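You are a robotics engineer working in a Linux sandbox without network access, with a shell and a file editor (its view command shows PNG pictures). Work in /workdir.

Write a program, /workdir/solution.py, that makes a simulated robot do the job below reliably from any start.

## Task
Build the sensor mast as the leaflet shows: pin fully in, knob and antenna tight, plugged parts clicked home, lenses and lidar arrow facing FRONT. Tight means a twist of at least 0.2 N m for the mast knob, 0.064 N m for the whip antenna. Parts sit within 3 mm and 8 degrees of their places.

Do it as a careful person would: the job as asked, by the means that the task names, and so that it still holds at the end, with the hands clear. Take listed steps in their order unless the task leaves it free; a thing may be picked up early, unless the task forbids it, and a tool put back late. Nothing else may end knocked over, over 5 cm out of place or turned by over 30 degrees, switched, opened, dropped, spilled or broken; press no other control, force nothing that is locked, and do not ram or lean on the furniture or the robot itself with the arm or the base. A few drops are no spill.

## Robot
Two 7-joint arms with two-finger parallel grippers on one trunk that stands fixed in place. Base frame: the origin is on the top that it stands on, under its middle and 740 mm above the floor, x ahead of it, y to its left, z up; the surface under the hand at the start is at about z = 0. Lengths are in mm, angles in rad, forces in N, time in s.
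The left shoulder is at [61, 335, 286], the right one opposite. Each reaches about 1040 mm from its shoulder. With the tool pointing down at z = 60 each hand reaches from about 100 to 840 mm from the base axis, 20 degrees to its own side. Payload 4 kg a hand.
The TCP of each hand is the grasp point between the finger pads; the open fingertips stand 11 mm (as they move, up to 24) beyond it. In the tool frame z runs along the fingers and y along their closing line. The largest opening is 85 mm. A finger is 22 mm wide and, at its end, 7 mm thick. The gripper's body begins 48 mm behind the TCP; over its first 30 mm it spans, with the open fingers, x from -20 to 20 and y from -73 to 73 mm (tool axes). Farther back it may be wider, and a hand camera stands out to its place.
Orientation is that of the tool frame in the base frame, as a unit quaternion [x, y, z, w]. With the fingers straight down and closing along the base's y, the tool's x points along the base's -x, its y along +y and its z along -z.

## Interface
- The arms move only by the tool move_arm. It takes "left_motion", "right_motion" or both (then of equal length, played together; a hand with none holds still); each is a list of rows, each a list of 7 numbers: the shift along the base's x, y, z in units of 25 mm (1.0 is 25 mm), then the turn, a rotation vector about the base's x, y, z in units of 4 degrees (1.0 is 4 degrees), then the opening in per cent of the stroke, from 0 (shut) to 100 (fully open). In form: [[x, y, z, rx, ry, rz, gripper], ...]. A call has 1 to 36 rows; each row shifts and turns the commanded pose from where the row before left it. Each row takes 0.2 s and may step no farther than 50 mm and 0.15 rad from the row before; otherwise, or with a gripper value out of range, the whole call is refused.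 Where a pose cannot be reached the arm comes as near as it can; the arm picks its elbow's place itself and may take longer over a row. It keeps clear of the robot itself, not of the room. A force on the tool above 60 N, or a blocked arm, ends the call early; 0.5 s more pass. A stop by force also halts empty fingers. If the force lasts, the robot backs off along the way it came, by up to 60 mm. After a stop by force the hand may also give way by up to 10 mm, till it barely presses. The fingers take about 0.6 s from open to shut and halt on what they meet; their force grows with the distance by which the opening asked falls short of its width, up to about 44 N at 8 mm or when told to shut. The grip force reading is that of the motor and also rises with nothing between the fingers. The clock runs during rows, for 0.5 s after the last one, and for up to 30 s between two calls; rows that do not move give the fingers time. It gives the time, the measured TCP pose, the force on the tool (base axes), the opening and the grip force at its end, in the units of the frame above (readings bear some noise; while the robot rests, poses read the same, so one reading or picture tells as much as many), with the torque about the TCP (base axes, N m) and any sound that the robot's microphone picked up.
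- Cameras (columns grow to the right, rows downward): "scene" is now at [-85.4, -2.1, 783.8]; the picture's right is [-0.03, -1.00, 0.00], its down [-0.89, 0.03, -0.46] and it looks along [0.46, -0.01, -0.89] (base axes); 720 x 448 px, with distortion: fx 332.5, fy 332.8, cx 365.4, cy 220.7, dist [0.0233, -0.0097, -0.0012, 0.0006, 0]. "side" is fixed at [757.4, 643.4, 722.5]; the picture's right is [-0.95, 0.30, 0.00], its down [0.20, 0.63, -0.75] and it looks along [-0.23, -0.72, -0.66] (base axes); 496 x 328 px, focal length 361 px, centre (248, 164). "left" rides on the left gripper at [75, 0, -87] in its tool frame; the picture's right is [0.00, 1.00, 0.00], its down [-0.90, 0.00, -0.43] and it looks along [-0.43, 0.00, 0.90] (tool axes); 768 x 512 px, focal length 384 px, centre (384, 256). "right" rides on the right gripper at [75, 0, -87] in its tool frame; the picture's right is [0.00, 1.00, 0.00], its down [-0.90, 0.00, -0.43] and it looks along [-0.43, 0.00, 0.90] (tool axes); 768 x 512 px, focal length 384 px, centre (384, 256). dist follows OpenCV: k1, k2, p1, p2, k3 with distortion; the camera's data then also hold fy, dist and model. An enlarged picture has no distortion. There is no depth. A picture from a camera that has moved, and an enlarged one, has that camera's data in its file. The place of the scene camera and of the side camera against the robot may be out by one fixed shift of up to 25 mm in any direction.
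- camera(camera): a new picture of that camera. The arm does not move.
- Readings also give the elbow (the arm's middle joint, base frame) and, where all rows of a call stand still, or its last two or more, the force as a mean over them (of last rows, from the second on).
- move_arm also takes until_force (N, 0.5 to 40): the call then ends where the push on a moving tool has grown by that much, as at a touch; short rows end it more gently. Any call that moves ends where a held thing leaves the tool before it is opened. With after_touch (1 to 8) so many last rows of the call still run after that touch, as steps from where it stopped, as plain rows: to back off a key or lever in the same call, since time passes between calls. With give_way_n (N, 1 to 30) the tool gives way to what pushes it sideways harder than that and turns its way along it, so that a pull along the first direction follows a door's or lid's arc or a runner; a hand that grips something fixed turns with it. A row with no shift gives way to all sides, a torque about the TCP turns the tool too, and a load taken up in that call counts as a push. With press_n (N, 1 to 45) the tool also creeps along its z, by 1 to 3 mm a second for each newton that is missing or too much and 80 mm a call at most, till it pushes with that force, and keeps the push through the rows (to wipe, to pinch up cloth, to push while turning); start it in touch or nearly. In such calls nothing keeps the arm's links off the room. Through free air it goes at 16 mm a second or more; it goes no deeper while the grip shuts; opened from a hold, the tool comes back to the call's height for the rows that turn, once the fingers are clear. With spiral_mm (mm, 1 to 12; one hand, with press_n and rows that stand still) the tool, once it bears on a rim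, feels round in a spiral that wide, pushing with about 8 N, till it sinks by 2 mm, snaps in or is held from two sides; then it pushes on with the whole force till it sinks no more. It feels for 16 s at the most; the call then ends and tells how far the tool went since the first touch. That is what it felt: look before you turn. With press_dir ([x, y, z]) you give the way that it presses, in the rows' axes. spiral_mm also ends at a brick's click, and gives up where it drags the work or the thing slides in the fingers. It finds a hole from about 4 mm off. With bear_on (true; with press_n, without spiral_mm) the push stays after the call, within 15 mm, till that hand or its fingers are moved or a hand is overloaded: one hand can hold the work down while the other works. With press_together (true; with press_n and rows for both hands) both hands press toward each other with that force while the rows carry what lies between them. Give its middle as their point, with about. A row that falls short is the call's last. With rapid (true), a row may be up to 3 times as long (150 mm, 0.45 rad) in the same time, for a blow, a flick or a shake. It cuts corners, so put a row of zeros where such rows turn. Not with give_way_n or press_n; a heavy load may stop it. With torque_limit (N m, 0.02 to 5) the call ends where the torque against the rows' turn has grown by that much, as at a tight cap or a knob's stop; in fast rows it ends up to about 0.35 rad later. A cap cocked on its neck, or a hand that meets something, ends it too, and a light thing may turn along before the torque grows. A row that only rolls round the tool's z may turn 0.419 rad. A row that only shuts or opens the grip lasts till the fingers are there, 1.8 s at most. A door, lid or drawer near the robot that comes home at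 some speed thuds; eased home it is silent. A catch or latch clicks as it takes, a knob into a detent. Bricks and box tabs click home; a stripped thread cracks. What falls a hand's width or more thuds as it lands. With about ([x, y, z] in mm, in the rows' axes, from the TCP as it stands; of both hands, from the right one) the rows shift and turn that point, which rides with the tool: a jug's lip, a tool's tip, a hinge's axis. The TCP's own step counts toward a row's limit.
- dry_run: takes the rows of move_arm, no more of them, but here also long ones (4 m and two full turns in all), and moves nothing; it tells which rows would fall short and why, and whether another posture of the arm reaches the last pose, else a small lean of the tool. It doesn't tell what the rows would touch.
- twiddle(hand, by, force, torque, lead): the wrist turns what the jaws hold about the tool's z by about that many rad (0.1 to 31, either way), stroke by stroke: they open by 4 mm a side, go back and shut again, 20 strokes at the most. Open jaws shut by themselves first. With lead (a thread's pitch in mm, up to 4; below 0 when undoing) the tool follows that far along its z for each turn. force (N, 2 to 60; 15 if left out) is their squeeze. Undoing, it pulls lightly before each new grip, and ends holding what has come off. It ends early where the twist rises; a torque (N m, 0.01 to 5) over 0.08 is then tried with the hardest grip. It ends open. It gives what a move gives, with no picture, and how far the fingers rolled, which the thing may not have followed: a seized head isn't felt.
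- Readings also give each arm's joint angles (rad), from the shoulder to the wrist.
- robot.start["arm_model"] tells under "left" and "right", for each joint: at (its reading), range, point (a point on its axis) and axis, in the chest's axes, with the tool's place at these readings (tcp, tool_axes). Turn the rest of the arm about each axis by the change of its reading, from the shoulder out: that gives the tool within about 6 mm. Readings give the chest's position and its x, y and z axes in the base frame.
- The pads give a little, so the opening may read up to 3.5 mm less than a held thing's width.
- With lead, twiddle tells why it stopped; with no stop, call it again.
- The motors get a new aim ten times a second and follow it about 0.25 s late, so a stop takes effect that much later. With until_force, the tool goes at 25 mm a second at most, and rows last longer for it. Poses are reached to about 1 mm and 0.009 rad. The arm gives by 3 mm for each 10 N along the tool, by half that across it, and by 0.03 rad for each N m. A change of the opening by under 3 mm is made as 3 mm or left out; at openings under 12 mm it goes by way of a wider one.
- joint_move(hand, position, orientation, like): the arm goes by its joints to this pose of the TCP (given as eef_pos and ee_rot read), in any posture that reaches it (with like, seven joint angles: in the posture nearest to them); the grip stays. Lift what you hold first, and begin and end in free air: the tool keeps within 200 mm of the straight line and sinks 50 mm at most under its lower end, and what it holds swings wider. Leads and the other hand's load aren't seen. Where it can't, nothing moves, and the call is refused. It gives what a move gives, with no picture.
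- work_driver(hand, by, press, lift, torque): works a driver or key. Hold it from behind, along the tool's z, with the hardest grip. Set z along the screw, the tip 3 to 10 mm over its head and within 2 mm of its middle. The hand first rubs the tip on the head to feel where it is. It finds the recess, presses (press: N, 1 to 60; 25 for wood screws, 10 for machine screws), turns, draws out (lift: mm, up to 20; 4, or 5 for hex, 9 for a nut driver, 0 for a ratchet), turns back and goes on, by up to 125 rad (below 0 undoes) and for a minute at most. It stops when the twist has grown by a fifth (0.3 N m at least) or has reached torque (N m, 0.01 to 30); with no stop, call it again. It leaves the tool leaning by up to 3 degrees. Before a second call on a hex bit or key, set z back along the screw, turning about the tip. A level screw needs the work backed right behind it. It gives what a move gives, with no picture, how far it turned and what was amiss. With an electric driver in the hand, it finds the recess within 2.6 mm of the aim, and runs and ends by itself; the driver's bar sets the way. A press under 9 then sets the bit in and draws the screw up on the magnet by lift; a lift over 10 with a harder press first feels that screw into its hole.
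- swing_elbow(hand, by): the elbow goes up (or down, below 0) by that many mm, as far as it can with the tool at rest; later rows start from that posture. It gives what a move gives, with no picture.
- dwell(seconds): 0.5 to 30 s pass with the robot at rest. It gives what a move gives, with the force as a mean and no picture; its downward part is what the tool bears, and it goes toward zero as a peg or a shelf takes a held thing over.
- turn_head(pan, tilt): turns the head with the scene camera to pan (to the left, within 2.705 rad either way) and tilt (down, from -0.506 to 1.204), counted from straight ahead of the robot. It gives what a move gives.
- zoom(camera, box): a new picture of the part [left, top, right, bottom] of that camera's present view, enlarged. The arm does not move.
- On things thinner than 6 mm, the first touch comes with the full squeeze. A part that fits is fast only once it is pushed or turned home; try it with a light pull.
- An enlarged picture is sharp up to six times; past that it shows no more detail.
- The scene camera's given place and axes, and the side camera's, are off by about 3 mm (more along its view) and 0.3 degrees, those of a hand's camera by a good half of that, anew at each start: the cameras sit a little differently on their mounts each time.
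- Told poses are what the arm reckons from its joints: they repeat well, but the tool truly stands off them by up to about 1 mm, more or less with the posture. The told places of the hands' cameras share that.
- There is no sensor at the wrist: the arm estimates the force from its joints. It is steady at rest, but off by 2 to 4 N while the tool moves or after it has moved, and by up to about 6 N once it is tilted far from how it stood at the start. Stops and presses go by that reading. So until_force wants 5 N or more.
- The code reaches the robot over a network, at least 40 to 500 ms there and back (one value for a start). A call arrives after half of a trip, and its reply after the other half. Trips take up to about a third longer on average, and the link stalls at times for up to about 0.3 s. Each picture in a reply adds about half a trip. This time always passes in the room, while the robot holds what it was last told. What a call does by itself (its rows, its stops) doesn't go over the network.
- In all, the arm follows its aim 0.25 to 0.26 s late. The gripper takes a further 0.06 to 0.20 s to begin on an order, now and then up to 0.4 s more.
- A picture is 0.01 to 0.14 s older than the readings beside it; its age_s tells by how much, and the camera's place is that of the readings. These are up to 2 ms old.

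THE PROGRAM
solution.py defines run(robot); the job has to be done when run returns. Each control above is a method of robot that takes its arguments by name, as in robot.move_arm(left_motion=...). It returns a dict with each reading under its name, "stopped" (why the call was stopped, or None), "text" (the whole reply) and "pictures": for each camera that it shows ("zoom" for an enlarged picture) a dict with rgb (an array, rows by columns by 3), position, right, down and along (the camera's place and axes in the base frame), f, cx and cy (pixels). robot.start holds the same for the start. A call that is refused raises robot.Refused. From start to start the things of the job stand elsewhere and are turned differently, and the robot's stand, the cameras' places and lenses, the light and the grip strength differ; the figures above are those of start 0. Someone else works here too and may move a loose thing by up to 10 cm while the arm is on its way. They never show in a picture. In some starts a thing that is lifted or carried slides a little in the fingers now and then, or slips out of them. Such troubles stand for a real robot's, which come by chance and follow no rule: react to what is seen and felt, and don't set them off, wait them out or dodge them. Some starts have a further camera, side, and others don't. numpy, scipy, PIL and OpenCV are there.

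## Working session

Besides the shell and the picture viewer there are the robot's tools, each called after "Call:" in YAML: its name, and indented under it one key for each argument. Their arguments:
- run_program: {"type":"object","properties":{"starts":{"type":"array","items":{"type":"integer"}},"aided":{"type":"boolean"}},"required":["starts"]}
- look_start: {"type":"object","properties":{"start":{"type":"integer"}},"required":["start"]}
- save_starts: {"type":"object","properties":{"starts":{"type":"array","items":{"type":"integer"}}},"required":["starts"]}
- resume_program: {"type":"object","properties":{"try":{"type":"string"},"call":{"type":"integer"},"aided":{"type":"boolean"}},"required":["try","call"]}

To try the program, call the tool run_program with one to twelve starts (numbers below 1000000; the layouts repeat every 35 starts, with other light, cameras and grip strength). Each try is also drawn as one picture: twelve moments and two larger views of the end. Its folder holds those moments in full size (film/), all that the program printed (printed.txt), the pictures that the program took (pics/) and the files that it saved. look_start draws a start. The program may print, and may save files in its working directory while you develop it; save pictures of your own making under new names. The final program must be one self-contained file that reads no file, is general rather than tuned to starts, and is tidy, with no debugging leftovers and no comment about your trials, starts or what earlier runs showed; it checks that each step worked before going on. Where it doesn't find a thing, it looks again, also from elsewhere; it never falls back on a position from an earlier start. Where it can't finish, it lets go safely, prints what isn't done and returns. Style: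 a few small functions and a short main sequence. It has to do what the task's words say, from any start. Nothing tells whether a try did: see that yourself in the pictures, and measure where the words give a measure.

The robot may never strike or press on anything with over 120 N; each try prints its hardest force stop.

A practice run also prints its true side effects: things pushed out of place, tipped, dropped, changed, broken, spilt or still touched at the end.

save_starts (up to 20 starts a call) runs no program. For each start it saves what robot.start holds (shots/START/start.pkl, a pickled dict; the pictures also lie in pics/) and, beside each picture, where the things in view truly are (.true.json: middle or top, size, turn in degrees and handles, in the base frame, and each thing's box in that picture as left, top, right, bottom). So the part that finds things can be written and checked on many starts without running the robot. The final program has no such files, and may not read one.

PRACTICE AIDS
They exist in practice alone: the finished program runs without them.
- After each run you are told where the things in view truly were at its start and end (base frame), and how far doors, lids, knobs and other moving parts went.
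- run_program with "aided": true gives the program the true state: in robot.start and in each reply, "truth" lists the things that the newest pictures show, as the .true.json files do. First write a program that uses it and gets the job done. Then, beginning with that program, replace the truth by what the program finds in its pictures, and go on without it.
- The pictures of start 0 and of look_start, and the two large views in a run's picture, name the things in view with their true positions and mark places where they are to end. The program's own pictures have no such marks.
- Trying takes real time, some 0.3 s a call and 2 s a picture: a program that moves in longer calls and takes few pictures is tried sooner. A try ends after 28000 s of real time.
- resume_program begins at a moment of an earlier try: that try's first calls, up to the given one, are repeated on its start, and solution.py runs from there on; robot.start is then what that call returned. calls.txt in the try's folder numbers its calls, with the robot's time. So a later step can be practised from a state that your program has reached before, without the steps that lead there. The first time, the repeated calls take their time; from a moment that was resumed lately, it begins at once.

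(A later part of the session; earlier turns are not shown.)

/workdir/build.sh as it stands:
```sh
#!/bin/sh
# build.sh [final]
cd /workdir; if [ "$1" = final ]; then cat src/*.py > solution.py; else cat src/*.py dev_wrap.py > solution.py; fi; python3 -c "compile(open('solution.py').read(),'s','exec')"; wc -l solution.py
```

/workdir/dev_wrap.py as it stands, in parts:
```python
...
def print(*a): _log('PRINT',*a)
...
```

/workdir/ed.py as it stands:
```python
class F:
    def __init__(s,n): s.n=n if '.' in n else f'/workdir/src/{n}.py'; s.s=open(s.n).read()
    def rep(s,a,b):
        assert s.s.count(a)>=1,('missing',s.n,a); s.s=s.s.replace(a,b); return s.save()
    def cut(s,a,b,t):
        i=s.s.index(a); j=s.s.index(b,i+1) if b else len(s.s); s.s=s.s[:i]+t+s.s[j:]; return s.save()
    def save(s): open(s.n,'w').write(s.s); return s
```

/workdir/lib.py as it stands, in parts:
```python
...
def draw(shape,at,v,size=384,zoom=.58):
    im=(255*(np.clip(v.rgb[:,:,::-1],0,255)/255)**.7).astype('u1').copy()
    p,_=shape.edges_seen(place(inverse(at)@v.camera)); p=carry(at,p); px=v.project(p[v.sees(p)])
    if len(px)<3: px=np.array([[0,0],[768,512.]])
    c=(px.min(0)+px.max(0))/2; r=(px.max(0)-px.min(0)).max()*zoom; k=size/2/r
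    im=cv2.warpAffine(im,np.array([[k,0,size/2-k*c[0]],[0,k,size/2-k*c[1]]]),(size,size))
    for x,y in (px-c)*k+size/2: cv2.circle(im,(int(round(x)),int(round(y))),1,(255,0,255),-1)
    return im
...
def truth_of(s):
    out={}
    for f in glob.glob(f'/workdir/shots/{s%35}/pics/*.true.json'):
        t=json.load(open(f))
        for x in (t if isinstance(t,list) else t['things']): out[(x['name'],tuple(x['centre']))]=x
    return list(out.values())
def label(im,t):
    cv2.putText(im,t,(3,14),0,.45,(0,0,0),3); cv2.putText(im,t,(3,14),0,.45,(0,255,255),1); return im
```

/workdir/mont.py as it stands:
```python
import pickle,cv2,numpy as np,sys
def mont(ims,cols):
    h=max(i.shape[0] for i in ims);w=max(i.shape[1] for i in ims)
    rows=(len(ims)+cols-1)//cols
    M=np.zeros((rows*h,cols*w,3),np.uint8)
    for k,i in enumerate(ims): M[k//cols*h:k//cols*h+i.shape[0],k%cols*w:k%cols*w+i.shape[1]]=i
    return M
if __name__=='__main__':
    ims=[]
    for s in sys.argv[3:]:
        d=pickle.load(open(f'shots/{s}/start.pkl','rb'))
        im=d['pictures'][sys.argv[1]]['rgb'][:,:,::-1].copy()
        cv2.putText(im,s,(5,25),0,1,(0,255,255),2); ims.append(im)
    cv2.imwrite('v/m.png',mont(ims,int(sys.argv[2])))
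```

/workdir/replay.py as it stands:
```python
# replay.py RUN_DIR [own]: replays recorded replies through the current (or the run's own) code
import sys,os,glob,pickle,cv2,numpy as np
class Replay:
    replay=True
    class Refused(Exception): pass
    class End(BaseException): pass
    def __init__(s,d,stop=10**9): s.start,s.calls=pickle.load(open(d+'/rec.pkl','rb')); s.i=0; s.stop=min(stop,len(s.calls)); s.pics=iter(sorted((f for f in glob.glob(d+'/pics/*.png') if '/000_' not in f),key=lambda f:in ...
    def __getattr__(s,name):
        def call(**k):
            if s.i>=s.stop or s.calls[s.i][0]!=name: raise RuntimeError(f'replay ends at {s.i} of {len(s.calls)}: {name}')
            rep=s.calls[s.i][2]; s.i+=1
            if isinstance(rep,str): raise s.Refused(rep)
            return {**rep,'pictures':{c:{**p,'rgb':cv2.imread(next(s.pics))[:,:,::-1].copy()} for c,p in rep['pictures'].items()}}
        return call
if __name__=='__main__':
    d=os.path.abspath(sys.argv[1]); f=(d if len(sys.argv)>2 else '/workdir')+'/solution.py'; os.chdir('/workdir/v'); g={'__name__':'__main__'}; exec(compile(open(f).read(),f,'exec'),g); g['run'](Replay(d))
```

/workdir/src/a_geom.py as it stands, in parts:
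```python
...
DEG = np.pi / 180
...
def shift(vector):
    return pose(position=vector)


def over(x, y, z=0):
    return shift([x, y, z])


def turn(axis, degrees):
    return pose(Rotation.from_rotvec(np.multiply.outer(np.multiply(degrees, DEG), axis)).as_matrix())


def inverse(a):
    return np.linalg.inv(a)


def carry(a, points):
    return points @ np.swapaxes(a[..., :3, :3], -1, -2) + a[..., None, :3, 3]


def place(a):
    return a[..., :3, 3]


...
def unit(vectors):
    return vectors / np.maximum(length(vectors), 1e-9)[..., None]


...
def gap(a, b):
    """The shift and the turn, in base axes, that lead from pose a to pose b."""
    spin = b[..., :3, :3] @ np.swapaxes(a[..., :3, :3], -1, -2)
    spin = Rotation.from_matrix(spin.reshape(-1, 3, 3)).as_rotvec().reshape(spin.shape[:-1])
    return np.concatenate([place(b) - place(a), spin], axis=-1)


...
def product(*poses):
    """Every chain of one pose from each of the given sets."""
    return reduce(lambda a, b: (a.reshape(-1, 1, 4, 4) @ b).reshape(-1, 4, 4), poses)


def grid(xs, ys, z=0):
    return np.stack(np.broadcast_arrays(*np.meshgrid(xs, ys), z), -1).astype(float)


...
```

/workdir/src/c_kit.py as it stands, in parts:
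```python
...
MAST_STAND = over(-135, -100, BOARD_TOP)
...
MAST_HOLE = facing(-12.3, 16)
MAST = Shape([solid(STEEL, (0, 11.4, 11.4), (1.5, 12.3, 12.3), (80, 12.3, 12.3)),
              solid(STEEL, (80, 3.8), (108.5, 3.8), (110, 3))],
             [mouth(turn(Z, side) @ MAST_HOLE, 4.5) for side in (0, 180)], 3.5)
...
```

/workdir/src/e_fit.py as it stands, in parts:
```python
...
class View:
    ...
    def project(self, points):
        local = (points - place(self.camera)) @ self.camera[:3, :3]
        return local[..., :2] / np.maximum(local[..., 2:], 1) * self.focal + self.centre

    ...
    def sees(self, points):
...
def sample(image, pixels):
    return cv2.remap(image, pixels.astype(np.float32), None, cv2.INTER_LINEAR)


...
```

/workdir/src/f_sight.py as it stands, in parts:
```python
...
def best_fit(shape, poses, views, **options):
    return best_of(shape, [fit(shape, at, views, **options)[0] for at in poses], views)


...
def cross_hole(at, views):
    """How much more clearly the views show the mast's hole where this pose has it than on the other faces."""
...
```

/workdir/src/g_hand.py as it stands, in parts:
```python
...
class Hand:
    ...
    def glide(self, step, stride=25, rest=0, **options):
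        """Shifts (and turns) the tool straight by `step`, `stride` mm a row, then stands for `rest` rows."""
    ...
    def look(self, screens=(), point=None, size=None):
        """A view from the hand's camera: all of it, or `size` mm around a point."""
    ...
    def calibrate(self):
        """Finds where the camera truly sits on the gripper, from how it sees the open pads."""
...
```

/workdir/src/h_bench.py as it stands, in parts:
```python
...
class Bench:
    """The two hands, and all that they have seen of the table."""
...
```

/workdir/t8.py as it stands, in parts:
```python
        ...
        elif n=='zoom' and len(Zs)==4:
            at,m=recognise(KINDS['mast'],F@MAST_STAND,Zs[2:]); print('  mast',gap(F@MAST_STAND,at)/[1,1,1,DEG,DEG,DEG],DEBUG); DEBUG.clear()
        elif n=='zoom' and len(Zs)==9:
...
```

View /workdir/start0/pics/000_scene.png

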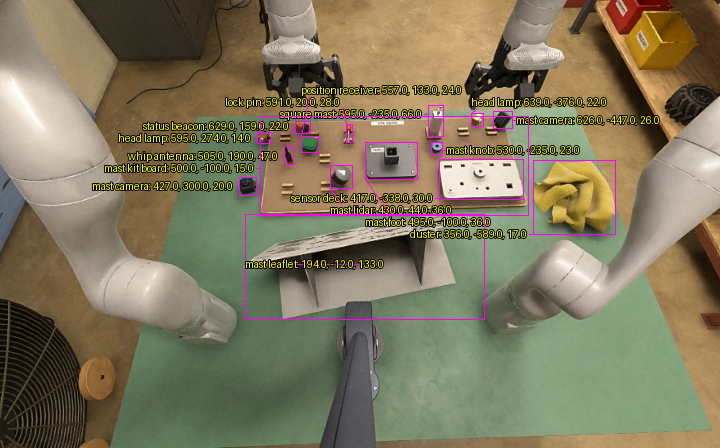

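```bash
cd /workdir && cat > t9.py <<'E'
from lib import *
import replay
rows=[]; keep={}
for d in sorted(glob.glob('runs/011_*')+glob.glob('runs/009_*')):
    r=replay.Replay(d); b=Bench(r); T={t['name']:t for t in r.start['truth']}; t=T['mast foot']; F=over(*t['centre'][:2])@turn(Z,t['yaw']); V=[]
    for h in b.hands: h.glide(Z); h.calibrate()
    while r.i<min(len(r.calls),52):
        n,k,_=r.calls[r.i]
        try: rep=getattr(r,n)()
        except r.Refused: continue
        if n not in('camera','zoom'): b.hands[0].readings.update(rep); continue
        h=[h for h in b.hands if h.name==k['camera']][0]; p=list(rep['pictures'].values())[0]
        class Q:
            def camera(s,camera): return {'pictures':{camera:p}}
        h.robot=Q(); V.append((n,h.look())); Zs=[v for m,v in V if m=='zoom']
        if n=='zoom' and len(Zs)==4:
            at,m=best_fit(MAST,F@MAST_STAND@turn(Z,[0,90]),Zs[2:]); print(d,T['square mast']['yaw']-t['yaw'],gap(F@MAST_STAND,at)/[1,1,1,DEG,DEG,DEG])
            for v in Zs[2:]:
                rows.append(label(draw(MAST,at,v,200),d[5:]))
                for a in (0,90,180,270):
                    face=at@turn(Z,a)@MAST_HOLE; c=unit(place(v.camera)-place(face))@face[:3,2]
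                    if c>0.05:
                        g=grid(np.arange(-20,20,.2),np.arange(20,-20,-.2)); im=sample(v.rgb,v.project(carry(face,g.reshape(-1,3))).reshape(200,200,2))
                        rows.append(label(im[:,:,::-1].copy(),f'{a} {c:.2f}'))
            break
cv2.imwrite('v/m.png',mont(rows,8))
E
OMP_NUM_THREADS=1 python3 t9.py; python3 - <<'E'
from lib import *
for s in range(35):
    T={t['name']:t for t in truth_of(s)}; t=T['mast foot']; F=over(*t['centre'][:2])@turn(Z,t['yaw']); m=T['square mast']
    print(s,place(inverse(F)@shift(m['centre'])).round(),m['yaw']-t['yaw'],m['tilt'],end=' | ')
E
```

```text
0 [-135. -100.   66.] 0.0 0 | 1 [-135. -100.   66.] 0.0 0 | 2 [-135. -101.   66.] 0.0 0 | 3 [-135. -100.   66.] 0.0 0 | 4 [-135. -100.   66.] 0.0 0 | 5 [-135. -101.   66.] 0.0 0 | 6 [-135. -100.   66.] 0.0 0 | 7 [-135. -100.   66.] 0.0 0 | 8 [-135. -100.   66.] 0.0 0 | 9 [-135. -101.   66.] 0.0 0 | 10 [-135. -100.   66.] 0.0 0 | 11 [-135. -100.   66.] 0.0 0 | 12 [-135. -100.   66.] 0.0 0 | 13 [-135. -100.   66.] 0.0 0 | 14 [-134. -100.   66.] 0.0 0 | 15 [-135. -100.   66.] 0.0 0 | 16 [-135. -100.   66.] -360.0 0 | 17 [-135. -100.   66.] 0.0 0 | 18 [-135. -100.   66.] 0.0 0 | 19 [-135. -101.   66.] 0.0 0 | 20 [-135. -100.   66.] 0.0 0 | 21 [-135. -100.   66.] 0.0 0 | 22 [-135. -101.   66.] 0.0 0 | 23 [-136. -100.   66.] 0.0 0 | 24 [-135. -100.   66.] 0.0 0 | 25 [-135. -100.   66.] 0.0 0 | 26 [-135. -101.   66.] 0.0 0 | 27 [-135. -100.   66.] -360.0 0 | 28 [-135. -101.   66.] 0.0 0 | 29 [-135. -101.   66.] 0.0 0 | 30 [-135. -100.   66.] -360.0 0 | 31 [-135. -101.   66.] 0.0 0 | 32 [-135. -101.   66.] 0.0 0 | 33 [-134. -100.   66.] 0.0 0 | 34 [-135. -100.   66.] 0.0 0 | Traceback (most recent call last):
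  File "/workdir/t9.py", line 5, in <module>
    r=replay.Replay(d); b=Bench(r); T={t['name']:t for t in r.start['truth']}; t=T['mast foot']; F=over(*t['centre'][:2])@turn(Z,t['yaw']); V=[]
  File "/workdir/replay.py", line 7, in __init__
    def __init__(s,d,stop=10**9): s.start,s.calls=pickle.load(open(d+'/rec.pkl','rb')); s.i=0; s.stop=min(stop,len(s.calls)); s.pics=iter(sorted((f for f in glob.glob(d+'/pics/*.png') if '/000_' not in f),key=lambda f:int(os.path.basename(f).split('_')[0])))
                                                              ~~~~^^^^^^^^^^^^^^^^^^^
FileNotFoundError: [Errno 2] No such file or directory: 'runs/009_start0/rec.pkl'
```

View /workdir/v/m.png

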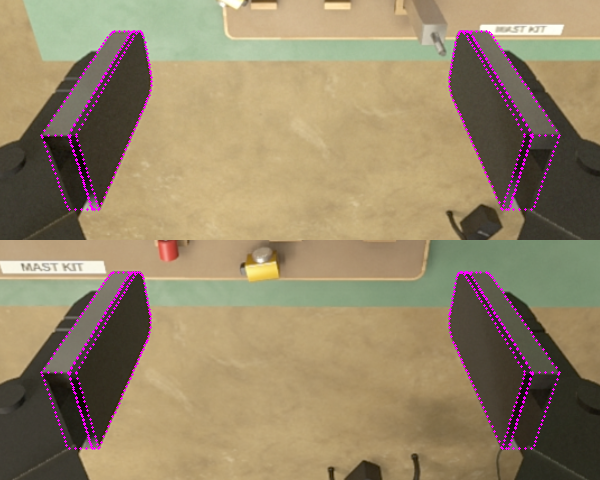

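```bash
cd /workdir && sed -i "s/+glob.glob('runs\/009_\*')//" t9.py && OMP_NUM_THREADS=1 python3 t9.py
```

```text
runs/011_start0 0.0 [ 0.01 -0.61  0.16 -0.07 -0.07  0.18]
runs/011_start1 0.0 [-0.01  0.74 -0.75  1.01  0.02 -0.13]
runs/011_start2 0.0 [-0.68 -0.49 -0.89  0.19  0.41 -0.41]
runs/011_start20 0.0 [-1.59 -0.44 -0.13 -0.46  0.05  0.37]
```

View /workdir/v/m.png

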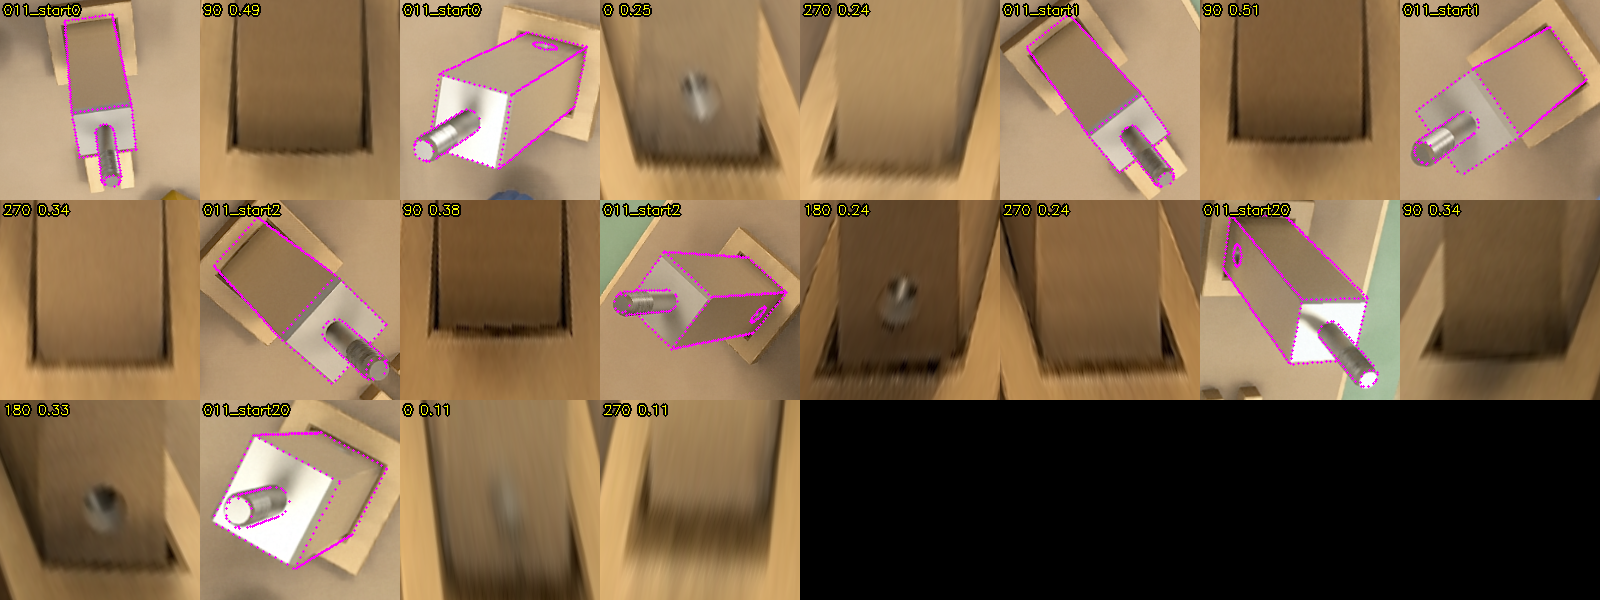

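```bash
cd /workdir && python3 - <<'E'
from ed import F
F('f_sight').cut('def cross_hole','def spots','''def cross_hole(at, views):
    """Above 0 where the views show the mast's hole as this pose has it, below 0 where on the other faces."""
    total, span = 0, np.arange(-3, 3.1, 0.5)
    for view, (sign, face) in itertools.product(views, zip((1, -1, 1, -1), at @ turn(Z, [0, 90, 180, 270]) @ MAST_HOLE)):
        points = carry(face, grid(span, span + 1, 0.3).reshape(-1, 3))
        squareness = unit(place(view.camera) - place(face)) @ face[:3, 2]
        if squareness > 0.15 and view.sees(points).all():
            contrast = sample(view.logs, view.project(points)[None])[0].std(0).max()
            total += sign * squareness * np.log(contrast / 0.07)
            DEBUG.append((sign, round(float(contrast), 3)))
    return total


DEBUG = []


''')
E
OMP_NUM_THREADS=1 python3 t8.py '011_*' | grep mast
```

```text
  mast [-0.07 -0.44  0.19 -0.   -0.    0.31] [(-1, 0.036), (1, 0.133), (-1, 0.025)]
  mast [ 0.05 -0.13 -1.49 -0.    0.   -0.08] [(-1, 0.062), (-1, 0.031)]
  mast [ 0.21 -0.63 -1.39 -0.    0.   -0.51] [(-1, 0.055), (1, 0.219), (-1, 0.026)]
  mast [-0.54  0.12 -0.62  0.   -0.    0.56] [(1, 0.043), (-1, 0.279)]
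```

```bash
cd /workdir && python3 - <<'E'
from ed import F
F('f_sight').rep("sample(view.logs, view.project(points)[None])[0].std(0).max()","sample(view.logs[..., 1], view.project(points).reshape(len(span), -1, 2)).std(1).mean()").rep("contrast / 0.07","contrast / 0.035 + 0.1")
E
OMP_NUM_THREADS=1 python3 t8.py '011_*' | grep mast
```

```text
  mast [-0.07 -0.44  0.19 -0.   -0.    0.31] [(-1, 0.004), (1, 0.093), (-1, 0.003)]
  mast [ 0.05 -0.13 -1.49 -0.    0.   -0.08] [(-1, 0.006), (-1, 0.009)]
  mast [ 0.21 -0.63 -1.39 -0.    0.   -0.51] [(-1, 0.004), (1, 0.144), (-1, 0.006)]
  mast [-0.54  0.12 -0.62  0.   -0.    0.56] [(1, 0.013), (-1, 0.196)]
```

```bash
cd /workdir && python3 - <<'E'
from ed import F
F('f_sight').rep("            DEBUG.append((sign, round(float(contrast), 3)))\n","").rep("DEBUG = []\n\n\n","")
F('t8.py').rep(",DEBUG); DEBUG.clear()",")")
E
./build.sh
```

```text
1491 solution.py
```

Call:
run_program:
  starts: [0,1,2,20,5,13]
  aided: true

```text
start 0: the program ran to its end; ended at 668 s after 181 calls; force stops 0; side effects: mast lidar is still touched; picture: runs/012_start0/film.png
truly, at the start (base frame, mm): square mast middle [595.0, -235.0, 66.0], turned 90.0 degrees; lock pin middle [591.0, 20.0, 28.0], turned 90.0 degrees; sensor deck middle [417.0, -338.0, 30.0], turned 90.0 degrees; mast lidar middle [430.0, 44.0, 36.0], turned 172.0 degrees; mast knob middle [530.0, -235.0, 23.0], turned 90.0 degrees; whip antenna middle [505.0, 190.0, 47.0], turned 90.0 degrees; mast camera middle [626.0, -447.0, 26.0], turned 37.0 degrees; mast camera middle [427.0, 300.0, 20.0], turned 12.0 degrees; head lamp middle [639.0, -376.0, 22.0], turned -129.0 degrees; head lamp middle [595.0, 274.0, 14.0], turned 79.0 degrees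; position receiver middle [557.0, 133.0, 24.0], turned 74.0 degrees; status beacon middle [629.0, 159.0, 22.0], turned 144.0 degrees; mast foot middle [495.0, -100.0, 36.0], turned 90.0 degrees; mast kit board middle [500.0, -100.0, 15.0], turned 90.0 degrees; mast leaflet middle [194.0, -12.0, 133.0], turned 100.0 degrees; duster middle [356.0, -589.0, 17.0], its own corners [[328.0, -622.0, 1.0], [293.0, -499.0, 4.0], [322.0, -499.0, 1.0], [461.0, -633.0, 2.0]], 33% lying open
truly, at the end (base frame, mm): square mast middle [494.0, -100.0, 81.0], turned 90.0 degrees; lock pin middle [506.0, -100.0, 42.0], turned 90.0 degrees; sensor deck middle [480.0, -99.0, 111.0], turned 90.0 degrees; mast lidar middle [449.0, -99.0, 138.0], turned 78.0 degrees; mast knob middle [493.0, -99.0, 138.0], turned 81.0 degrees; whip antenna middle [439.0, -10.0, 151.0], turned 44.0 degrees; mast camera middle [626.0, -447.0, 26.0], turned 37.0 degrees; mast camera middle [427.0, 300.0, 20.0], turned 12.0 degrees; head lamp middle [639.0, -376.0, 22.0], turned -130.0 degrees; head lamp middle [595.0, 274.0, 14.0], turned 80.0 degrees; position receiver middle [557.0, 133.0, 24.0], turned 74.0 degrees; status beacon middle [629.0, 160.0, 22.0], turned 144.0 degrees; mast foot middle [495.0, -100.0, 36.0], turned 90.0 degrees; mast kit board middle [500.0, -100.0, 15.0], turned 90.0 degrees; mast leaflet middle [194.0, -12.0, 133.0], turned 100.0 degrees

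start 1: the program ran to its end; ended at 891 s after 263 calls; force stops 0; side effects: mast deck is still touched; picture: runs/012_start1/film.png
truly, at the start (base frame, mm): square mast middle [695.0, -335.0, 66.0], turned 90.0 degrees; lock pin middle [691.0, -80.0, 28.0], turned 90.0 degrees; sensor deck middle [517.0, -438.0, 30.0], turned 90.0 degrees; mast lidar middle [515.0, -25.0, 38.0], turned 90.0 degrees; mast knob middle [630.0, -335.0, 23.0], turned 90.0 degrees; whip antenna middle [605.0, 90.0, 47.0], turned 90.0 degrees; mast camera middle [638.0, -599.0, 21.0], turned -11.0 degrees; mast camera middle [744.0, 187.0, 21.0], turned -79.0 degrees; head lamp middle [646.0, -524.0, 22.0], turned 113.0 degrees; head lamp middle [646.0, -20.0, 22.0], turned 134.0 degrees; position receiver middle [621.0, 136.0, 24.0], turned 173.0 degrees; status beacon middle [459.0, 126.0, 22.0], turned 55.0 degrees; mast leaflet middle [289.0, -239.0, 133.0], turned 92.0 degrees; mast foot middle [595.0, -200.0, 36.0], turned 90.0 degrees; mast kit board middle [600.0, -200.0, 15.0], turned 90.0 degrees; duster middle [456.0, -689.0, 17.0], its own corners [[428.0, -722.0, 1.0], [393.0, -599.0, 4.0], [422.0, -599.0, 1.0], [561.0, -733.0, 2.0]], 33% lying open
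truly, at the end (base frame, mm): square mast middle [595.0, -199.0, 81.0], turned 90.0 degrees; lock pin middle [605.0, -201.0, 42.0], turned 89.0 degrees; sensor deck middle [581.0, -198.0, 111.0], turned 89.0 degrees; mast lidar middle [547.0, -196.0, 131.0], turned 89.0 degrees; mast knob middle [594.0, -197.0, 138.0], turned 103.0 degrees; whip antenna middle [541.0, -108.0, 149.0], turned 65.0 degrees; mast camera middle [638.0, -599.0, 21.0], turned -11.0 degrees; mast camera middle [744.0, 187.0, 21.0], turned -79.0 degrees; head lamp middle [646.0, -525.0, 22.0], turned 112.0 degrees; head lamp middle [647.0, -21.0, 22.0], turned 132.0 degrees; position receiver middle [621.0, 136.0, 24.0], turned 173.0 degrees; status beacon middle [565.0, -145.0, 128.0], turned 71.0 degrees; mast foot middle [596.0, -200.0, 36.0], turned 90.0 degrees; mast kit board middle [600.0, -200.0, 15.0], turned 90.0 degrees; mast leaflet middle [289.0, -239.0, 133.0], turned 92.0 degrees; duster middle [456.0, -689.0, 17.0], its own corners [[428.0, -722.0, 1.0], [393.0, -599.0, 4.0], [422.0, -599.0, 1.0], [561.0, -733.0, 2.0]], 33% lying open

start 2: the program ran to its end; ended at 1077 s after 430 calls; force stops 0; side effects: none; picture: runs/012_start2/film.png
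truly, at the start (base frame, mm): square mast middle [658.0, -28.0, 66.0], turned 135.0 degrees; lock pin middle [474.0, 149.0, 28.0], turned 135.0 degrees; sensor deck middle [605.0, -227.0, 30.0], turned 135.0 degrees; mast lidar middle [324.0, 27.0, 36.0], turned 172.0 degrees; mast knob middle [612.0, -74.0, 23.0], turned 135.0 degrees; whip antenna middle [293.0, 209.0, 47.0], turned 135.0 degrees; mast camera middle [776.0, -68.0, 32.0], turned -75.0 degrees; mast camera middle [405.0, 112.0, 32.0], turned 150.0 degrees; head lamp middle [821.0, -227.0, 11.0], turned -23.0 degrees; head lamp middle [381.0, 259.0, 22.0], turned -173.0 degrees; position receiver middle [282.0, 111.0, 24.0], turned 124.0 degrees; status beacon middle [146.0, 144.0, 22.0], turned 135.0 degrees; mast foot middle [491.0, -4.0, 36.0], turned 135.0 degrees; mast leaflet middle [244.0, -175.0, 133.0], turned 132.0 degrees; mast kit board middle [495.0, 0.0, 15.0], turned 135.0 degrees
truly, at the end (base frame, mm): square mast middle [492.0, -5.0, 81.0], turned 135.0 degrees; lock pin middle [500.0, 4.0, 42.0], turned 134.0 degrees; sensor deck middle [481.0, -15.0, 111.0], turned 135.0 degrees; mast lidar middle [457.0, -39.0, 130.0], turned 135.0 degrees; mast knob middle [491.0, -6.0, 138.0], turned 128.0 degrees; whip antenna middle [390.0, 18.0, 152.0], turned 138.0 degrees; mast camera middle [777.0, -68.0, 32.0], turned -75.0 degrees; mast camera middle [271.0, 174.0, 31.0], turned 135.0 degrees; head lamp middle [485.0, 45.0, 125.0], turned 136.0 degrees; head lamp middle [541.0, -11.0, 125.0], turned 135.0 degrees; position receiver middle [514.0, -87.0, 119.0], turned 135.0 degrees; status beacon middle [433.0, 10.0, 130.0], turned 86.0 degrees; mast foot middle [492.0, -4.0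, 36.0], turned 135.0 degrees; mast kit board middle [496.0, 0.0, 15.0], turned 135.0 degrees; mast leaflet middle [244.0, -175.0, 133.0], turned 132.0 degrees

start 20: the program ran to its end; ended at 883 s after 333 calls; force stops 0; side effects: none; picture: runs/012_start20/film.png
truly, at the start (base frame, mm): square mast middle [645.0, -285.0, 66.0], turned 90.0 degrees; lock pin middle [641.0, -30.0, 28.0], turned 90.0 degrees; sensor deck middle [467.0, -388.0, 30.0], turned 90.0 degrees; mast lidar middle [465.0, 25.0, 38.0], turned 90.0 degrees; mast knob middle [580.0, -285.0, 23.0], turned 90.0 degrees; whip antenna middle [555.0, 140.0, 47.0], turned 90.0 degrees; mast camera middle [585.0, -402.0, 32.0], turned 90.0 degrees; mast camera middle [448.0, 236.0, 21.0], turned -110.0 degrees; head lamp middle [641.0, -495.0, 22.0], turned 159.0 degrees; head lamp middle [683.0, 50.0, 22.0], turned -165.0 degrees; position receiver middle [583.0, 203.0, 24.0], turned 36.0 degrees; status beacon middle [603.0, 107.0, 22.0], turned -127.0 degrees; mast foot middle [545.0, -150.0, 36.0], turned 90.0 degrees; mast kit board middle [550.0, -150.0, 15.0], turned 90.0 degrees; mast leaflet middle [260.0, -253.0, 133.0], turned 94.0 degrees; duster middle [406.0, -639.0, 17.0], its own corners [[378.0, -672.0, 1.0], [343.0, -549.0, 4.0], [372.0, -549.0, 1.0], [511.0, -683.0, 2.0]], 33% lying open
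truly, at the end (base frame, mm): square mast middle [545.0, -151.0, 81.0], turned 90.0 degrees; lock pin middle [555.0, -151.0, 42.0], turned 90.0 degrees; sensor deck middle [530.0, -151.0, 111.0], turned 90.0 degrees; mast lidar middle [496.0, -151.0, 130.0], turned 90.0 degrees; mast knob middle [543.0, -151.0, 138.0], turned 82.0 degrees; whip antenna middle [489.0, -63.0, 152.0], turned 63.0 degrees; mast camera middle [585.0, -403.0, 32.0], turned 90.0 degrees; mast camera middle [448.0, 236.0, 21.0], turned -110.0 degrees; head lamp middle [575.0, -111.0, 125.0], turned 90.0 degrees; head lamp middle [547.0, 127.0, 26.0], turned -114.0 degrees; position receiver middle [502.0, -225.0, 119.0], turned 0.0 degrees; status beacon middle [514.0, -99.0, 130.0], turned 50.0 degrees; mast foot middle [546.0, -151.0, 36.0], turned 90.0 degrees; mast kit board middle [551.0, -151.0, 15.0], turned 90.0 degrees; duster middle [406.0, -639.0, 17.0], its own corners [[378.0, -672.0, 1.0], [343.0, -549.0, 4.0], [372.0, -549.0, 1.0], [511.0, -683.0, 2.0]], 33% lying open

start 5: the program ran to its end; ended at 1082 s after 420 calls; force stops 0; side effects: none; picture: runs/012_start5/film.png
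truly, at the start (base frame, mm): square mast middle [658.0, -28.0, 66.0], turned 135.0 degrees; lock pin middle [474.0, 149.0, 28.0], turned 135.0 degrees; sensor deck middle [605.0, -227.0, 30.0], turned 135.0 degrees; mast lidar middle [284.0, 63.0, 38.0], turned 65.0 degrees; mast knob middle [590.0, -77.0, 23.0], turned -84.0 degrees; whip antenna middle [293.0, 209.0, 47.0], turned 135.0 degrees; mast camera middle [738.0, -163.0, 32.0], turned 14.0 degrees; mast camera middle [321.0, 249.0, 32.0], turned 84.0 degrees; head lamp middle [849.0, -215.0, 11.0], turned -13.0 degrees; head lamp middle [435.0, 219.0, 22.0], turned -33.0 degrees; position receiver middle [131.0, 168.0, 14.0], turned -21.0 degrees; status beacon middle [352.0, 200.0, 22.0], turned -126.0 degrees; mast leaflet middle [321.0, -246.0, 133.0], turned 133.0 degrees; mast foot middle [491.0, -4.0, 36.0], turned 135.0 degrees; mast kit board middle [495.0, 0.0, 15.0], turned 135.0 degrees
truly, at the end (base frame, mm): square mast middle [492.0, -4.0, 81.0], turned 136.0 degrees; lock pin middle [500.0, 4.0, 42.0], turned 135.0 degrees; sensor deck middle [482.0, -14.0, 111.0], turned 135.0 degrees; mast lidar middle [458.0, -38.0, 131.0], turned 135.0 degrees; mast knob middle [492.0, -5.0, 138.0], turned -138.0 degrees; whip antenna middle [391.0, 19.0, 152.0], turned 138.0 degrees; mast camera middle [457.0, 77.0, 129.0], turned 135.0 degrees; mast camera middle [308.0, 193.0, 27.0], turned 85.0 degrees; head lamp middle [485.0, 46.0, 125.0], turned 135.0 degrees; head lamp middle [542.0, -10.0, 125.0], turned 135.0 degrees; position receiver middle [515.0, -87.0, 119.0], turned -45.0 degrees; status beacon middle [434.0, 11.0, 130.0], turned 53.0 degrees; mast foot middle [492.0, -4.0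, 36.0], turned 135.0 degrees; mast kit board middle [496.0, 0.0, 15.0], turned 135.0 degrees; mast leaflet middle [321.0, -246.0, 133.0], turned 133.0 degrees

start 13: the program ran to its end; ended at 203 s after 94 calls; force stops 0; side effects: none; picture: runs/012_start13/film.png
truly, at the start (base frame, mm): square mast middle [695.0, -335.0, 66.0], turned 90.0 degrees; lock pin middle [691.0, -80.0, 28.0], turned 90.0 degrees; sensor deck middle [517.0, -438.0, 30.0], turned 90.0 degrees; mast lidar middle [527.0, -44.0, 38.0], turned 175.0 degrees; mast knob middle [644.0, -350.0, 23.0], turned -139.0 degrees; whip antenna middle [605.0, 90.0, 47.0], turned 90.0 degrees; mast camera middle [642.0, -427.0, 32.0], turned 101.0 degrees; mast camera middle [745.0, 60.0, 32.0], turned 52.0 degrees; head lamp middle [732.0, -549.0, 22.0], turned 120.0 degrees; head lamp middle [602.0, 26.0, 22.0], turned 60.0 degrees; position receiver middle [728.0, 155.0, 24.0], turned -149.0 degrees; status beacon middle [538.0, 153.0, 22.0], turned -17.0 degrees; mast leaflet middle [288.0, -244.0, 133.0], turned 91.0 degrees; mast foot middle [595.0, -200.0, 36.0], turned 90.0 degrees; duster middle [456.0, -689.0, 17.0], its own corners [[428.0, -722.0, 1.0], [393.0, -599.0, 4.0], [422.0, -599.0, 1.0], [561.0, -733.0, 2.0]], 33% lying open; mast kit board middle [600.0, -200.0, 15.0], turned 90.0 degrees
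truly, at the end (base frame, mm): square mast middle [594.0, -238.0, 81.0], turned 92.0 degrees; lock pin middle [602.0, -238.0, 42.0], turned 94.0 degrees; sensor deck middle [528.0, -191.0, 41.0], turned 70.0 degrees; mast lidar middle [622.0, -132.0, 35.0], turned -11.0 degrees; mast knob middle [647.0, -370.0, 26.0], turned -179.0 degrees; whip antenna middle [587.0, 51.0, 20.0], turned 152.0 degrees; mast camera middle [661.0, -468.0, 26.0], turned 98.0 degrees; mast camera middle [734.0, -3.0, 29.0], turned -3.0 degrees; head lamp middle [745.0, -625.0, 13.0], turned -92.0 degrees; head lamp middle [599.0, 28.0, 22.0], turned 107.0 degrees; position receiver middle [721.0, 122.0, 25.0], turned -157.0 degrees; status beacon middle [539.0, 145.0, 22.0], turned 73.0 degrees; mast foot middle [594.0, -238.0, 36.0], turned 92.0 degrees; mast kit board middle [601.0, -203.0, 15.0], turned 90.0 degrees; mast leaflet middle [288.0, -244.0, 133.0], turned 91.0 degrees
```

```bash
cd /workdir; for s in 0 1 2 20 5 13; do echo "== $s"; grep -E "PRINT|CRASH|PLAN|TRUTH" runs/012_start$s/log.txt | sed 's/PRINT //' | cut -c1-130 | awk '/^short/{printf "%s ",$2;next}{print}'; done | head -220
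```

```text
== 0
PLAN mast cost 0.3 right  w 25 tilts 10 10 tip [0 -2 55] cpu 1.1
0.6 0.5 seated mast [ 0.1 -0.   1.7  0.4  0.1  0.3] 0.8
PLAN pin cost 2.4 right  w 17 tilts 15 10 tip [0 4 20] cpu 3.3
2.2 seated pin [ 0.2 -0.1  0.3  0.4 -0.  -0.1] 0.57
PLAN deck cost 1.2 right  w 32 tilts 10 10 tip [1 1 2] cpu 1.6
1.1 1.0 seated deck [ 0.   0.1  1.4 -1.5 -0.  -0.1] 0.67
PLAN knob cost 1.0 right  w 29 tilts 0 1 tip [0 0 9] cpu 1.4
8.4 6.2 5.7 5.2 seated knob [ 0.1 -0.3  1.1  0.5  0.1 -0.9] 0.67
PLAN antenna cost 0.3 left  w 16.5 tilts 0 0 tip [0 0 13] cpu 3.1
3.4 0.7 0.0 seated antenna [ 0.1 -0.   2.   0.3  0.2  0.1] 0.85
PLAN lidar cost 3.3 left  w 48 tilts 11 30 tip [-0 1 16] cpu 1.6
lidar no free way for the left arm
PLAN lidar cost 3.8 right  w 48 tilts 16 40 tip [1 2 14] cpu 1.5
    TRUTH whip antenna [439 -9 150] 44.0 2
6.6 CRASH Trouble('it does not enter its seat') 
== 1
PLAN mast cost 0.4 right  w 25 tilts 10 10 tip [0 2 55] cpu 1.0
0.3 0.3 seated mast [-0.   0.1  1.8 -0.6 -0.2  0.4] 0.79
PLAN pin cost 3.9 right  w 17 tilts 11 15 tip [0 -6 21] cpu 3.3
1.2 seated pin [ 0.  -0.   1.2  0.8  0.  -0. ] 0.53
PLAN deck cost 1.2 right  w 32 tilts 10 10 tip [-0 -1 2] cpu 1.4
0.3 0.2 seated deck [-0.1 -0.   0.4 -1.6 -0.1  0.2] 0.8
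PLAN knob cost 1.2 right  w 29 tilts 0 2 tip [0 0 9] cpu 1.4
7.2 6.7 5.8 5.8 seated knob [-0.   0.2  1.7 -0.4  0.1  0.3] 0.65
PLAN antenna cost 0.8 left  w 16.5 tilts 0 0 tip [0 0 13] cpu 3.0
5.6 1.6 1.3 seated antenna [-0.1 -0.1  1.5  0.2 -0.1 -0.2] 0.83
PLAN lidar cost 0.8 right  w 48 tilts 0 0 tip [0 0 5] cpu 2.2
    TRUTH mast lidar [418 48 33] 14.0 148
lidar it slipped out of the fingers
PLAN lidar cost 16.3 right ASIDE w 48 tilts 44 50 tip [0 6 24] cpu 11.9
PLAN lidar cost 4.5 right ASIDE w 48 tilts 33 60 tip [-2 -8 12] cpu 8.7
PLAN lidar cost 0.6 right  w 48 tilts 0 0 tip [0 0 5] cpu 2.2
1.8 1.7 1.6 1.5 1.4 1.3 -4.5 seated lidar [-0.1  0.1  0.7 -0.8 -0.1  0.4] 0.86
PLAN beacon cost 7.2 left  w 22 tilts 30 60 tip [0 0 20] cpu 4.3
0.8 0.5 -0.0 -1.2 -2.0 -5.3 -12.1 CRASH Trouble('the deck is not where it was') 
== 2
PLAN mast cost 0.6 right  w 25 tilts 10 10 tip [0 -2 55] cpu 1.2
-0.6 -0.7 seated mast [-0.2 -0.   0.7  0.2  0.  -0.3] 0.79
PLAN pin cost 1.3 left  w 17 tilts 12 10 tip [0 7 20] cpu 4.3
-0.1 seated pin [-0.1  0.  -0.2 -0.1  0.1  0. ] 0.75
PLAN deck cost 1.3 right  w 32 tilts 10 10 tip [0 -1 2] cpu 1.8
0.2 -0.0 seated deck [ 0.4  0.7 -0.  -0.5  0.4 -0.2] 0.78
PLAN knob cost 1.3 right  w 29 tilts 0 1 tip [0 0 5] cpu 1.5
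8.6 7.3 5.6 4.7 seated knob [-0.   0.2  1.4 -0.2  0.1  0.1] 0.68
PLAN antenna cost 0.4 right  w 16.5 tilts 0 0 tip [0 0 13] cpu 3.9
4.3 1.6 1.0 seated antenna [-0.1  0.2  1.9  0.1  0.1 -0.3] 0.82
PLAN lidar cost 1.1 left  w 48 tilts 22 0 tip [0 0 5] cpu 2.0
1.0 0.4 0.2 -0.1 -0.3 -0.5 -4.0 seated lidar [-0.   0.3  0.4 -0.7  0.3  0.3] 0.82
PLAN beacon cost 4.9 right ASIDE w 22 tilts 9 10 tip [0 7 21] cpu 6.4
PLAN beacon cost 3.5 left  w 22 tilts 41 49 tip [0 0 20] cpu 2.8
1.2 0.5 -0.6 -0.9 -1.1 -2.9 -4.9 seated beacon [ 0.1 -0.4  0.7 -0.2  0.1  0.7] 0.79
PLAN receiver cost 2.0 right  w 42 tilts 10 10 tip [0 -1 4] cpu 1.1
1.9 0.4 0.1 -1.5     TRUTH whip antenna [392 14 156] 138.0 3
-1.9 -2.1 -4.7 seated receiver [ 0.2 -0.   1.1 -0.2  0.  -0.2] 0.89
PLAN lamp cost 3.3 right  w 25 tilts 40 50 tip [-3 -2 15] cpu 0.7
1.1 -1.0 -2.0 -2.3 -2.8     TRUTH position receiver [514 -83 123] 135.0 2
-8.5 -8.7 seated lamp [ 0.  -0.  -0.  -0.  -0.  -0.6] 0.85
PLAN lamp cost 7.0 left ASIDE w 25 tilts 30 30 tip [-4 -2 19] cpu 3.9
    TRUTH head lamp [298 193 25] -71.0 81
PLAN lamp cost 7.0 left ASIDE w 36 tilts 16 20 tip [-5 -2 11] cpu 2.9
PLAN lamp cost 4.6 left  w 22 tilts 50 39 tip [0 0 17] cpu 0.5
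0.4 -1.4 -1.7 -2.1 -2.9     TRUTH whip antenna [396 19 158] 137.0 2
    TRUTH status beacon [438 11 133] 86.0 2
-11.5     TRUTH head lamp [490 46 125] 135.0 3
-11.6 seated lamp [-0.   0.   0.2 -0.3  0.   0.9] 0.72
PLAN camera cost 7.0 left ASIDE w 36 tilts 40 40 tip [0 2 16] cpu 1.6
PLAN camera cost 8.3 left ASIDE w 36 tilts 40 50 tip [0 3 17] cpu 4.3
PLAN camera cost 8.4 left ASIDE w 36 tilts 40 50 tip [0 3 17] cpu 4.1
PLAN camera cost 8.4 left ASIDE w 36 tilts 40 50 tip [0 3 17] cpu 4.3
CRASH Trouble('no grip leads to its seat') 
== 20
PLAN mast cost 0.4 right  w 25 tilts 10 10 tip [0 2 55] cpu 1.1
-0.0 -0.1 seated mast [-0.   0.   1.9 -0.4 -0.2  0.4] 0.78
PLAN pin cost 3.0 right  w 17 tilts 3 15 tip [0 -6 21] cpu 3.6
1.1 seated pin [-0.1  0.   1.   0.6 -0.  -0.2] 0.42
PLAN deck cost 1.2 right  w 32 tilts 0 0 tip [0 0 0] cpu 1.5
0.4 0.4 seated deck [-0.2 -0.1  0.6 -0.6 -0.  -0.1] 0.69
PLAN knob cost 1.4 right  w 29 tilts 0 1 tip [0 0 5] cpu 1.4
7.8 6.3 4.8 4.5 seated knob [-0.  -0.3  1.   0.5  0.1  0.2] 0.64
PLAN antenna cost 0.4 left  w 16.5 tilts 0 0 tip [0 0 13] cpu 3.1
4.4 2.3 0.5 seated antenna [-0.1 -0.1  1.6 -0.2  0.1  0.1] 0.81
PLAN lidar cost 0.6 left  w 48 tilts 10 10 tip [-1 -1 6] cpu 2.2
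0.8 0.6 0.4 0.3 0.2 -0.3 -4.6 seated lidar [-0.4 -0.1  0.8 -0.6 -0.1  0.1] 0.84
PLAN beacon cost 4.4 left  w 22 tilts 41 50 tip [0 0 20] cpu 2.3
1.4 1.0 0.5 0.1 -0.8 -0.8 -7.5 seated beacon [-0.1  0.   0.2 -0.1 -0.2  0.1] 0.86
PLAN receiver cost 2.1 left  w 42 tilts 10 11 tip [0 -1 4] cpu 0.7
0.7 -1.2 -1.6 -2.1 -3.8     TRUTH mast knob [543 -157 139] 82.0 4
    TRUTH whip antenna [489 -70 159] 63.0 4
    TRUTH status beacon [513 -105 134] 50.0 4
-4.5     TRUTH sensor deck [530 -157 113] 90.0 5
-6.4 seated receiver [0.  0.2 0.4 0.  0.  0. ] 0.93
PLAN lamp cost 4.1 right  w 25 tilts 60 30 tip [-1 -2 16] cpu 0.7
1.8 0.7 -0.1 -1.1 -2.1     TRUTH whip antenna [495 -59 152] 63.0 2
-9.5 -12.0 seated lamp [ 0.   0.1  0.3 -0.1  0.1  0.6] 0.89
PLAN lamp cost 7.2 left ASIDE w 36 tilts 10 10 tip [-7 1 11] cpu 2.7
PLAN lamp cost 8.6 left ASIDE w 36 tilts 40 50 tip [-2 -3 11] cpu 1.7
PLAN lamp cost 6.6 left ASIDE w 36 tilts 13 20 tip [-5 -2 11] cpu 2.1
PLAN lamp cost 6.7 left ASIDE w 36 tilts 14 20 tip [-5 -2 11] cpu 2.0
CRASH Trouble('no grip leads to its seat') 
== 5
PLAN mast cost 0.6 right  w 25 tilts 10 10 tip [0 2 55] cpu 1.2
-0.5 -0.6 seated mast [ 0.   0.1  1.6 -0.5 -0.1  0.3] 0.77
PLAN pin cost 1.3 left  w 17 tilts 10 10 tip [0 7 20] cpu 4.2
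0.2 seated pin [ 0.1  0.  -0.2 -0.1  0.3 -0. ] 0.74
PLAN deck cost 1.3 right  w 32 tilts 10 10 tip [-0 -1 2] cpu 1.8
0.4 0.4 seated deck [-0.1  0.1  0.8 -1.8 -0.1 -0.1] 0.81
PLAN knob cost 3.2 right ASIDE w 29 tilts 20 20 tip [0 3 8] cpu 6.4
PLAN knob cost 0.6 right  w 29 tilts 0 2 tip [0 0 5] cpu 2.5
7.5 3.5 1.9 1.5 seated knob [ 0.1 -0.1  1.9  0.1  0.3  0.4] 0.67
PLAN antenna cost 0.4 right  w 16.5 tilts 0 1 tip [0 0 13] cpu 2.7
5.0 3.1 3.0 seated antenna [-0.   0.   1.9  0.4  0.2  0.1] 0.83
PLAN lidar cost 0.5 right  w 48 tilts 8 1 tip [0 0 5] cpu 2.5
0.6 0.5 0.5 0.4 0.4 0.3 -5.0 seated lidar [0.  0.  0.4 0.  0.2 0.1] 0.81
PLAN beacon cost 5.6 right ASIDE w 22 tilts 3 0 tip [0 -8 20] cpu 5.4
PLAN beacon cost 3.5 left  w 22 tilts 40 49 tip [0 0 20] cpu 2.5
0.6 -0.6 -1.0 -1.4 -1.6 -2.1 -7.0 seated beacon [ 0.   0.   0.1 -0.1  0.  -0.1] 0.9
PLAN receiver cost 1.8 right  w 42 tilts 4 10 tip [0 -1 4] cpu 0.7
0.8 -1.1 -2.3 -2.7 -3.2 -3.6 -6.0 seated receiver [-0.1  0.2  0.8 -0.2 -0.3  0. ] 0.87
PLAN lamp cost 6.3 right ASIDE w 36 tilts 20 20 tip [-5 -2 11] cpu 2.2
PLAN lamp cost 3.1 right  w 25 tilts 40 50 tip [-3 -2 15] cpu 0.7
0.3 -1.5 -2.6 -3.0 -3.5 -9.5 -9.7 seated lamp [-0.   0.  -0.5  0.  -0.  -0.4] 0.85
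PLAN lamp cost 7.4 left ASIDE w 36 tilts 0 0 tip [-8 -0 11] cpu 2.5
PLAN lamp cost 4.5 left  w 25 tilts 60 30 tip [-1 -2 16] cpu 0.4
0.7 0.2     TRUTH whip antenna [395 19 157] 137.0 2
-0.5 -1.8 -2.1     TRUTH status beacon [438 11 133] 53.0 3
-6.2     TRUTH position receiver [519 -87 118] -45.0 3
-7.7     TRUTH square mast [488 0 85] 135.0 6
    TRUTH sensor deck [475 -8 115] 135.0 6
    TRUTH mast lidar [450 -31 134] 135.0 6
    TRUTH whip antenna [381 27 147] 137.0 6
    TRUTH position receiver [507 -80 130] -45.0 6
    TRUTH status beacon [425 18 129] 53.0 6
seated lamp [ 0.   0.1  2.9 -0.1 -0.4  0.5] 0.54
PLAN camera cost 5.9 left  w 36 tilts 30 32 tip [0 -1 18] cpu 1.7
0.8 0.2 -0.6 -1.1 -1.7 -2.1 -2.6 seated camera [ 0.1  0.1  1.2  0.9  0.1 -0.2] 0.72
PLAN camera cost 7.1 left ASIDE w 36 tilts 20 20 tip [0 3 10] cpu 2.6
    TRUTH mast camera [308 193 27] 85.0 35
PLAN camera cost inf cpu 0.4
CRASH Trouble('there is no room to grip it') 
== 13
PLAN mast cost 0.4 right  w 25 tilts 10 10 tip [0 -2 55] cpu 1.1
-1.0 -1.1 seated mast [ 0.2 -0.1  1.6  0.2  0.3  0.6] 0.79
PLAN pin cost 3.6 right  w 17 tilts 1 15 tip [0 6 21] cpu 3.6
0.2 seated pin [ 0.  -0.   1.2 -0.5  0.  -0.3] 0.48
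PLAN deck cost 1.2 right  w 32 tilts 10 10 tip [-0 -1 2] cpu 1.4
    TRUTH square mast [593 -238 81] 92.0 0
    TRUTH lock pin [602 -238 42] 94.0 92
    TRUTH mast lidar [570 -121 35] -8.0 90
    TRUTH mast knob [647 -371 26] -176.0 87
    TRUTH whip antenna [587 51 20] 152.0 90
    TRUTH mast camera [661 -465 27] 98.0 36
    TRUTH mast camera [734 -2 29] 4.0 87
    TRUTH head lamp [745 -625 13] -92.0 90
    TRUTH position receiver [721 122 25] -157.0 10
    TRUTH status beacon [539 145 22] 73.0 91
    TRUTH mast foot [594 -238 36] 92.0 0
    TRUTH mast lidar [587 -125 35] -11.0 91
    TRUTH mast lidar [615 -130 35] -11.0 91
-2.0 -2.8     TRUTH sensor deck [528 -191 41] 70.0 25
    TRUTH mast lidar [622 -132 35] -11.0 91
seated deck [-0.1 -0.1  1.7 -0.4 -0.1 -0.4] 0.13
CRASH Trouble('it is not to be seen in its seat') 
```

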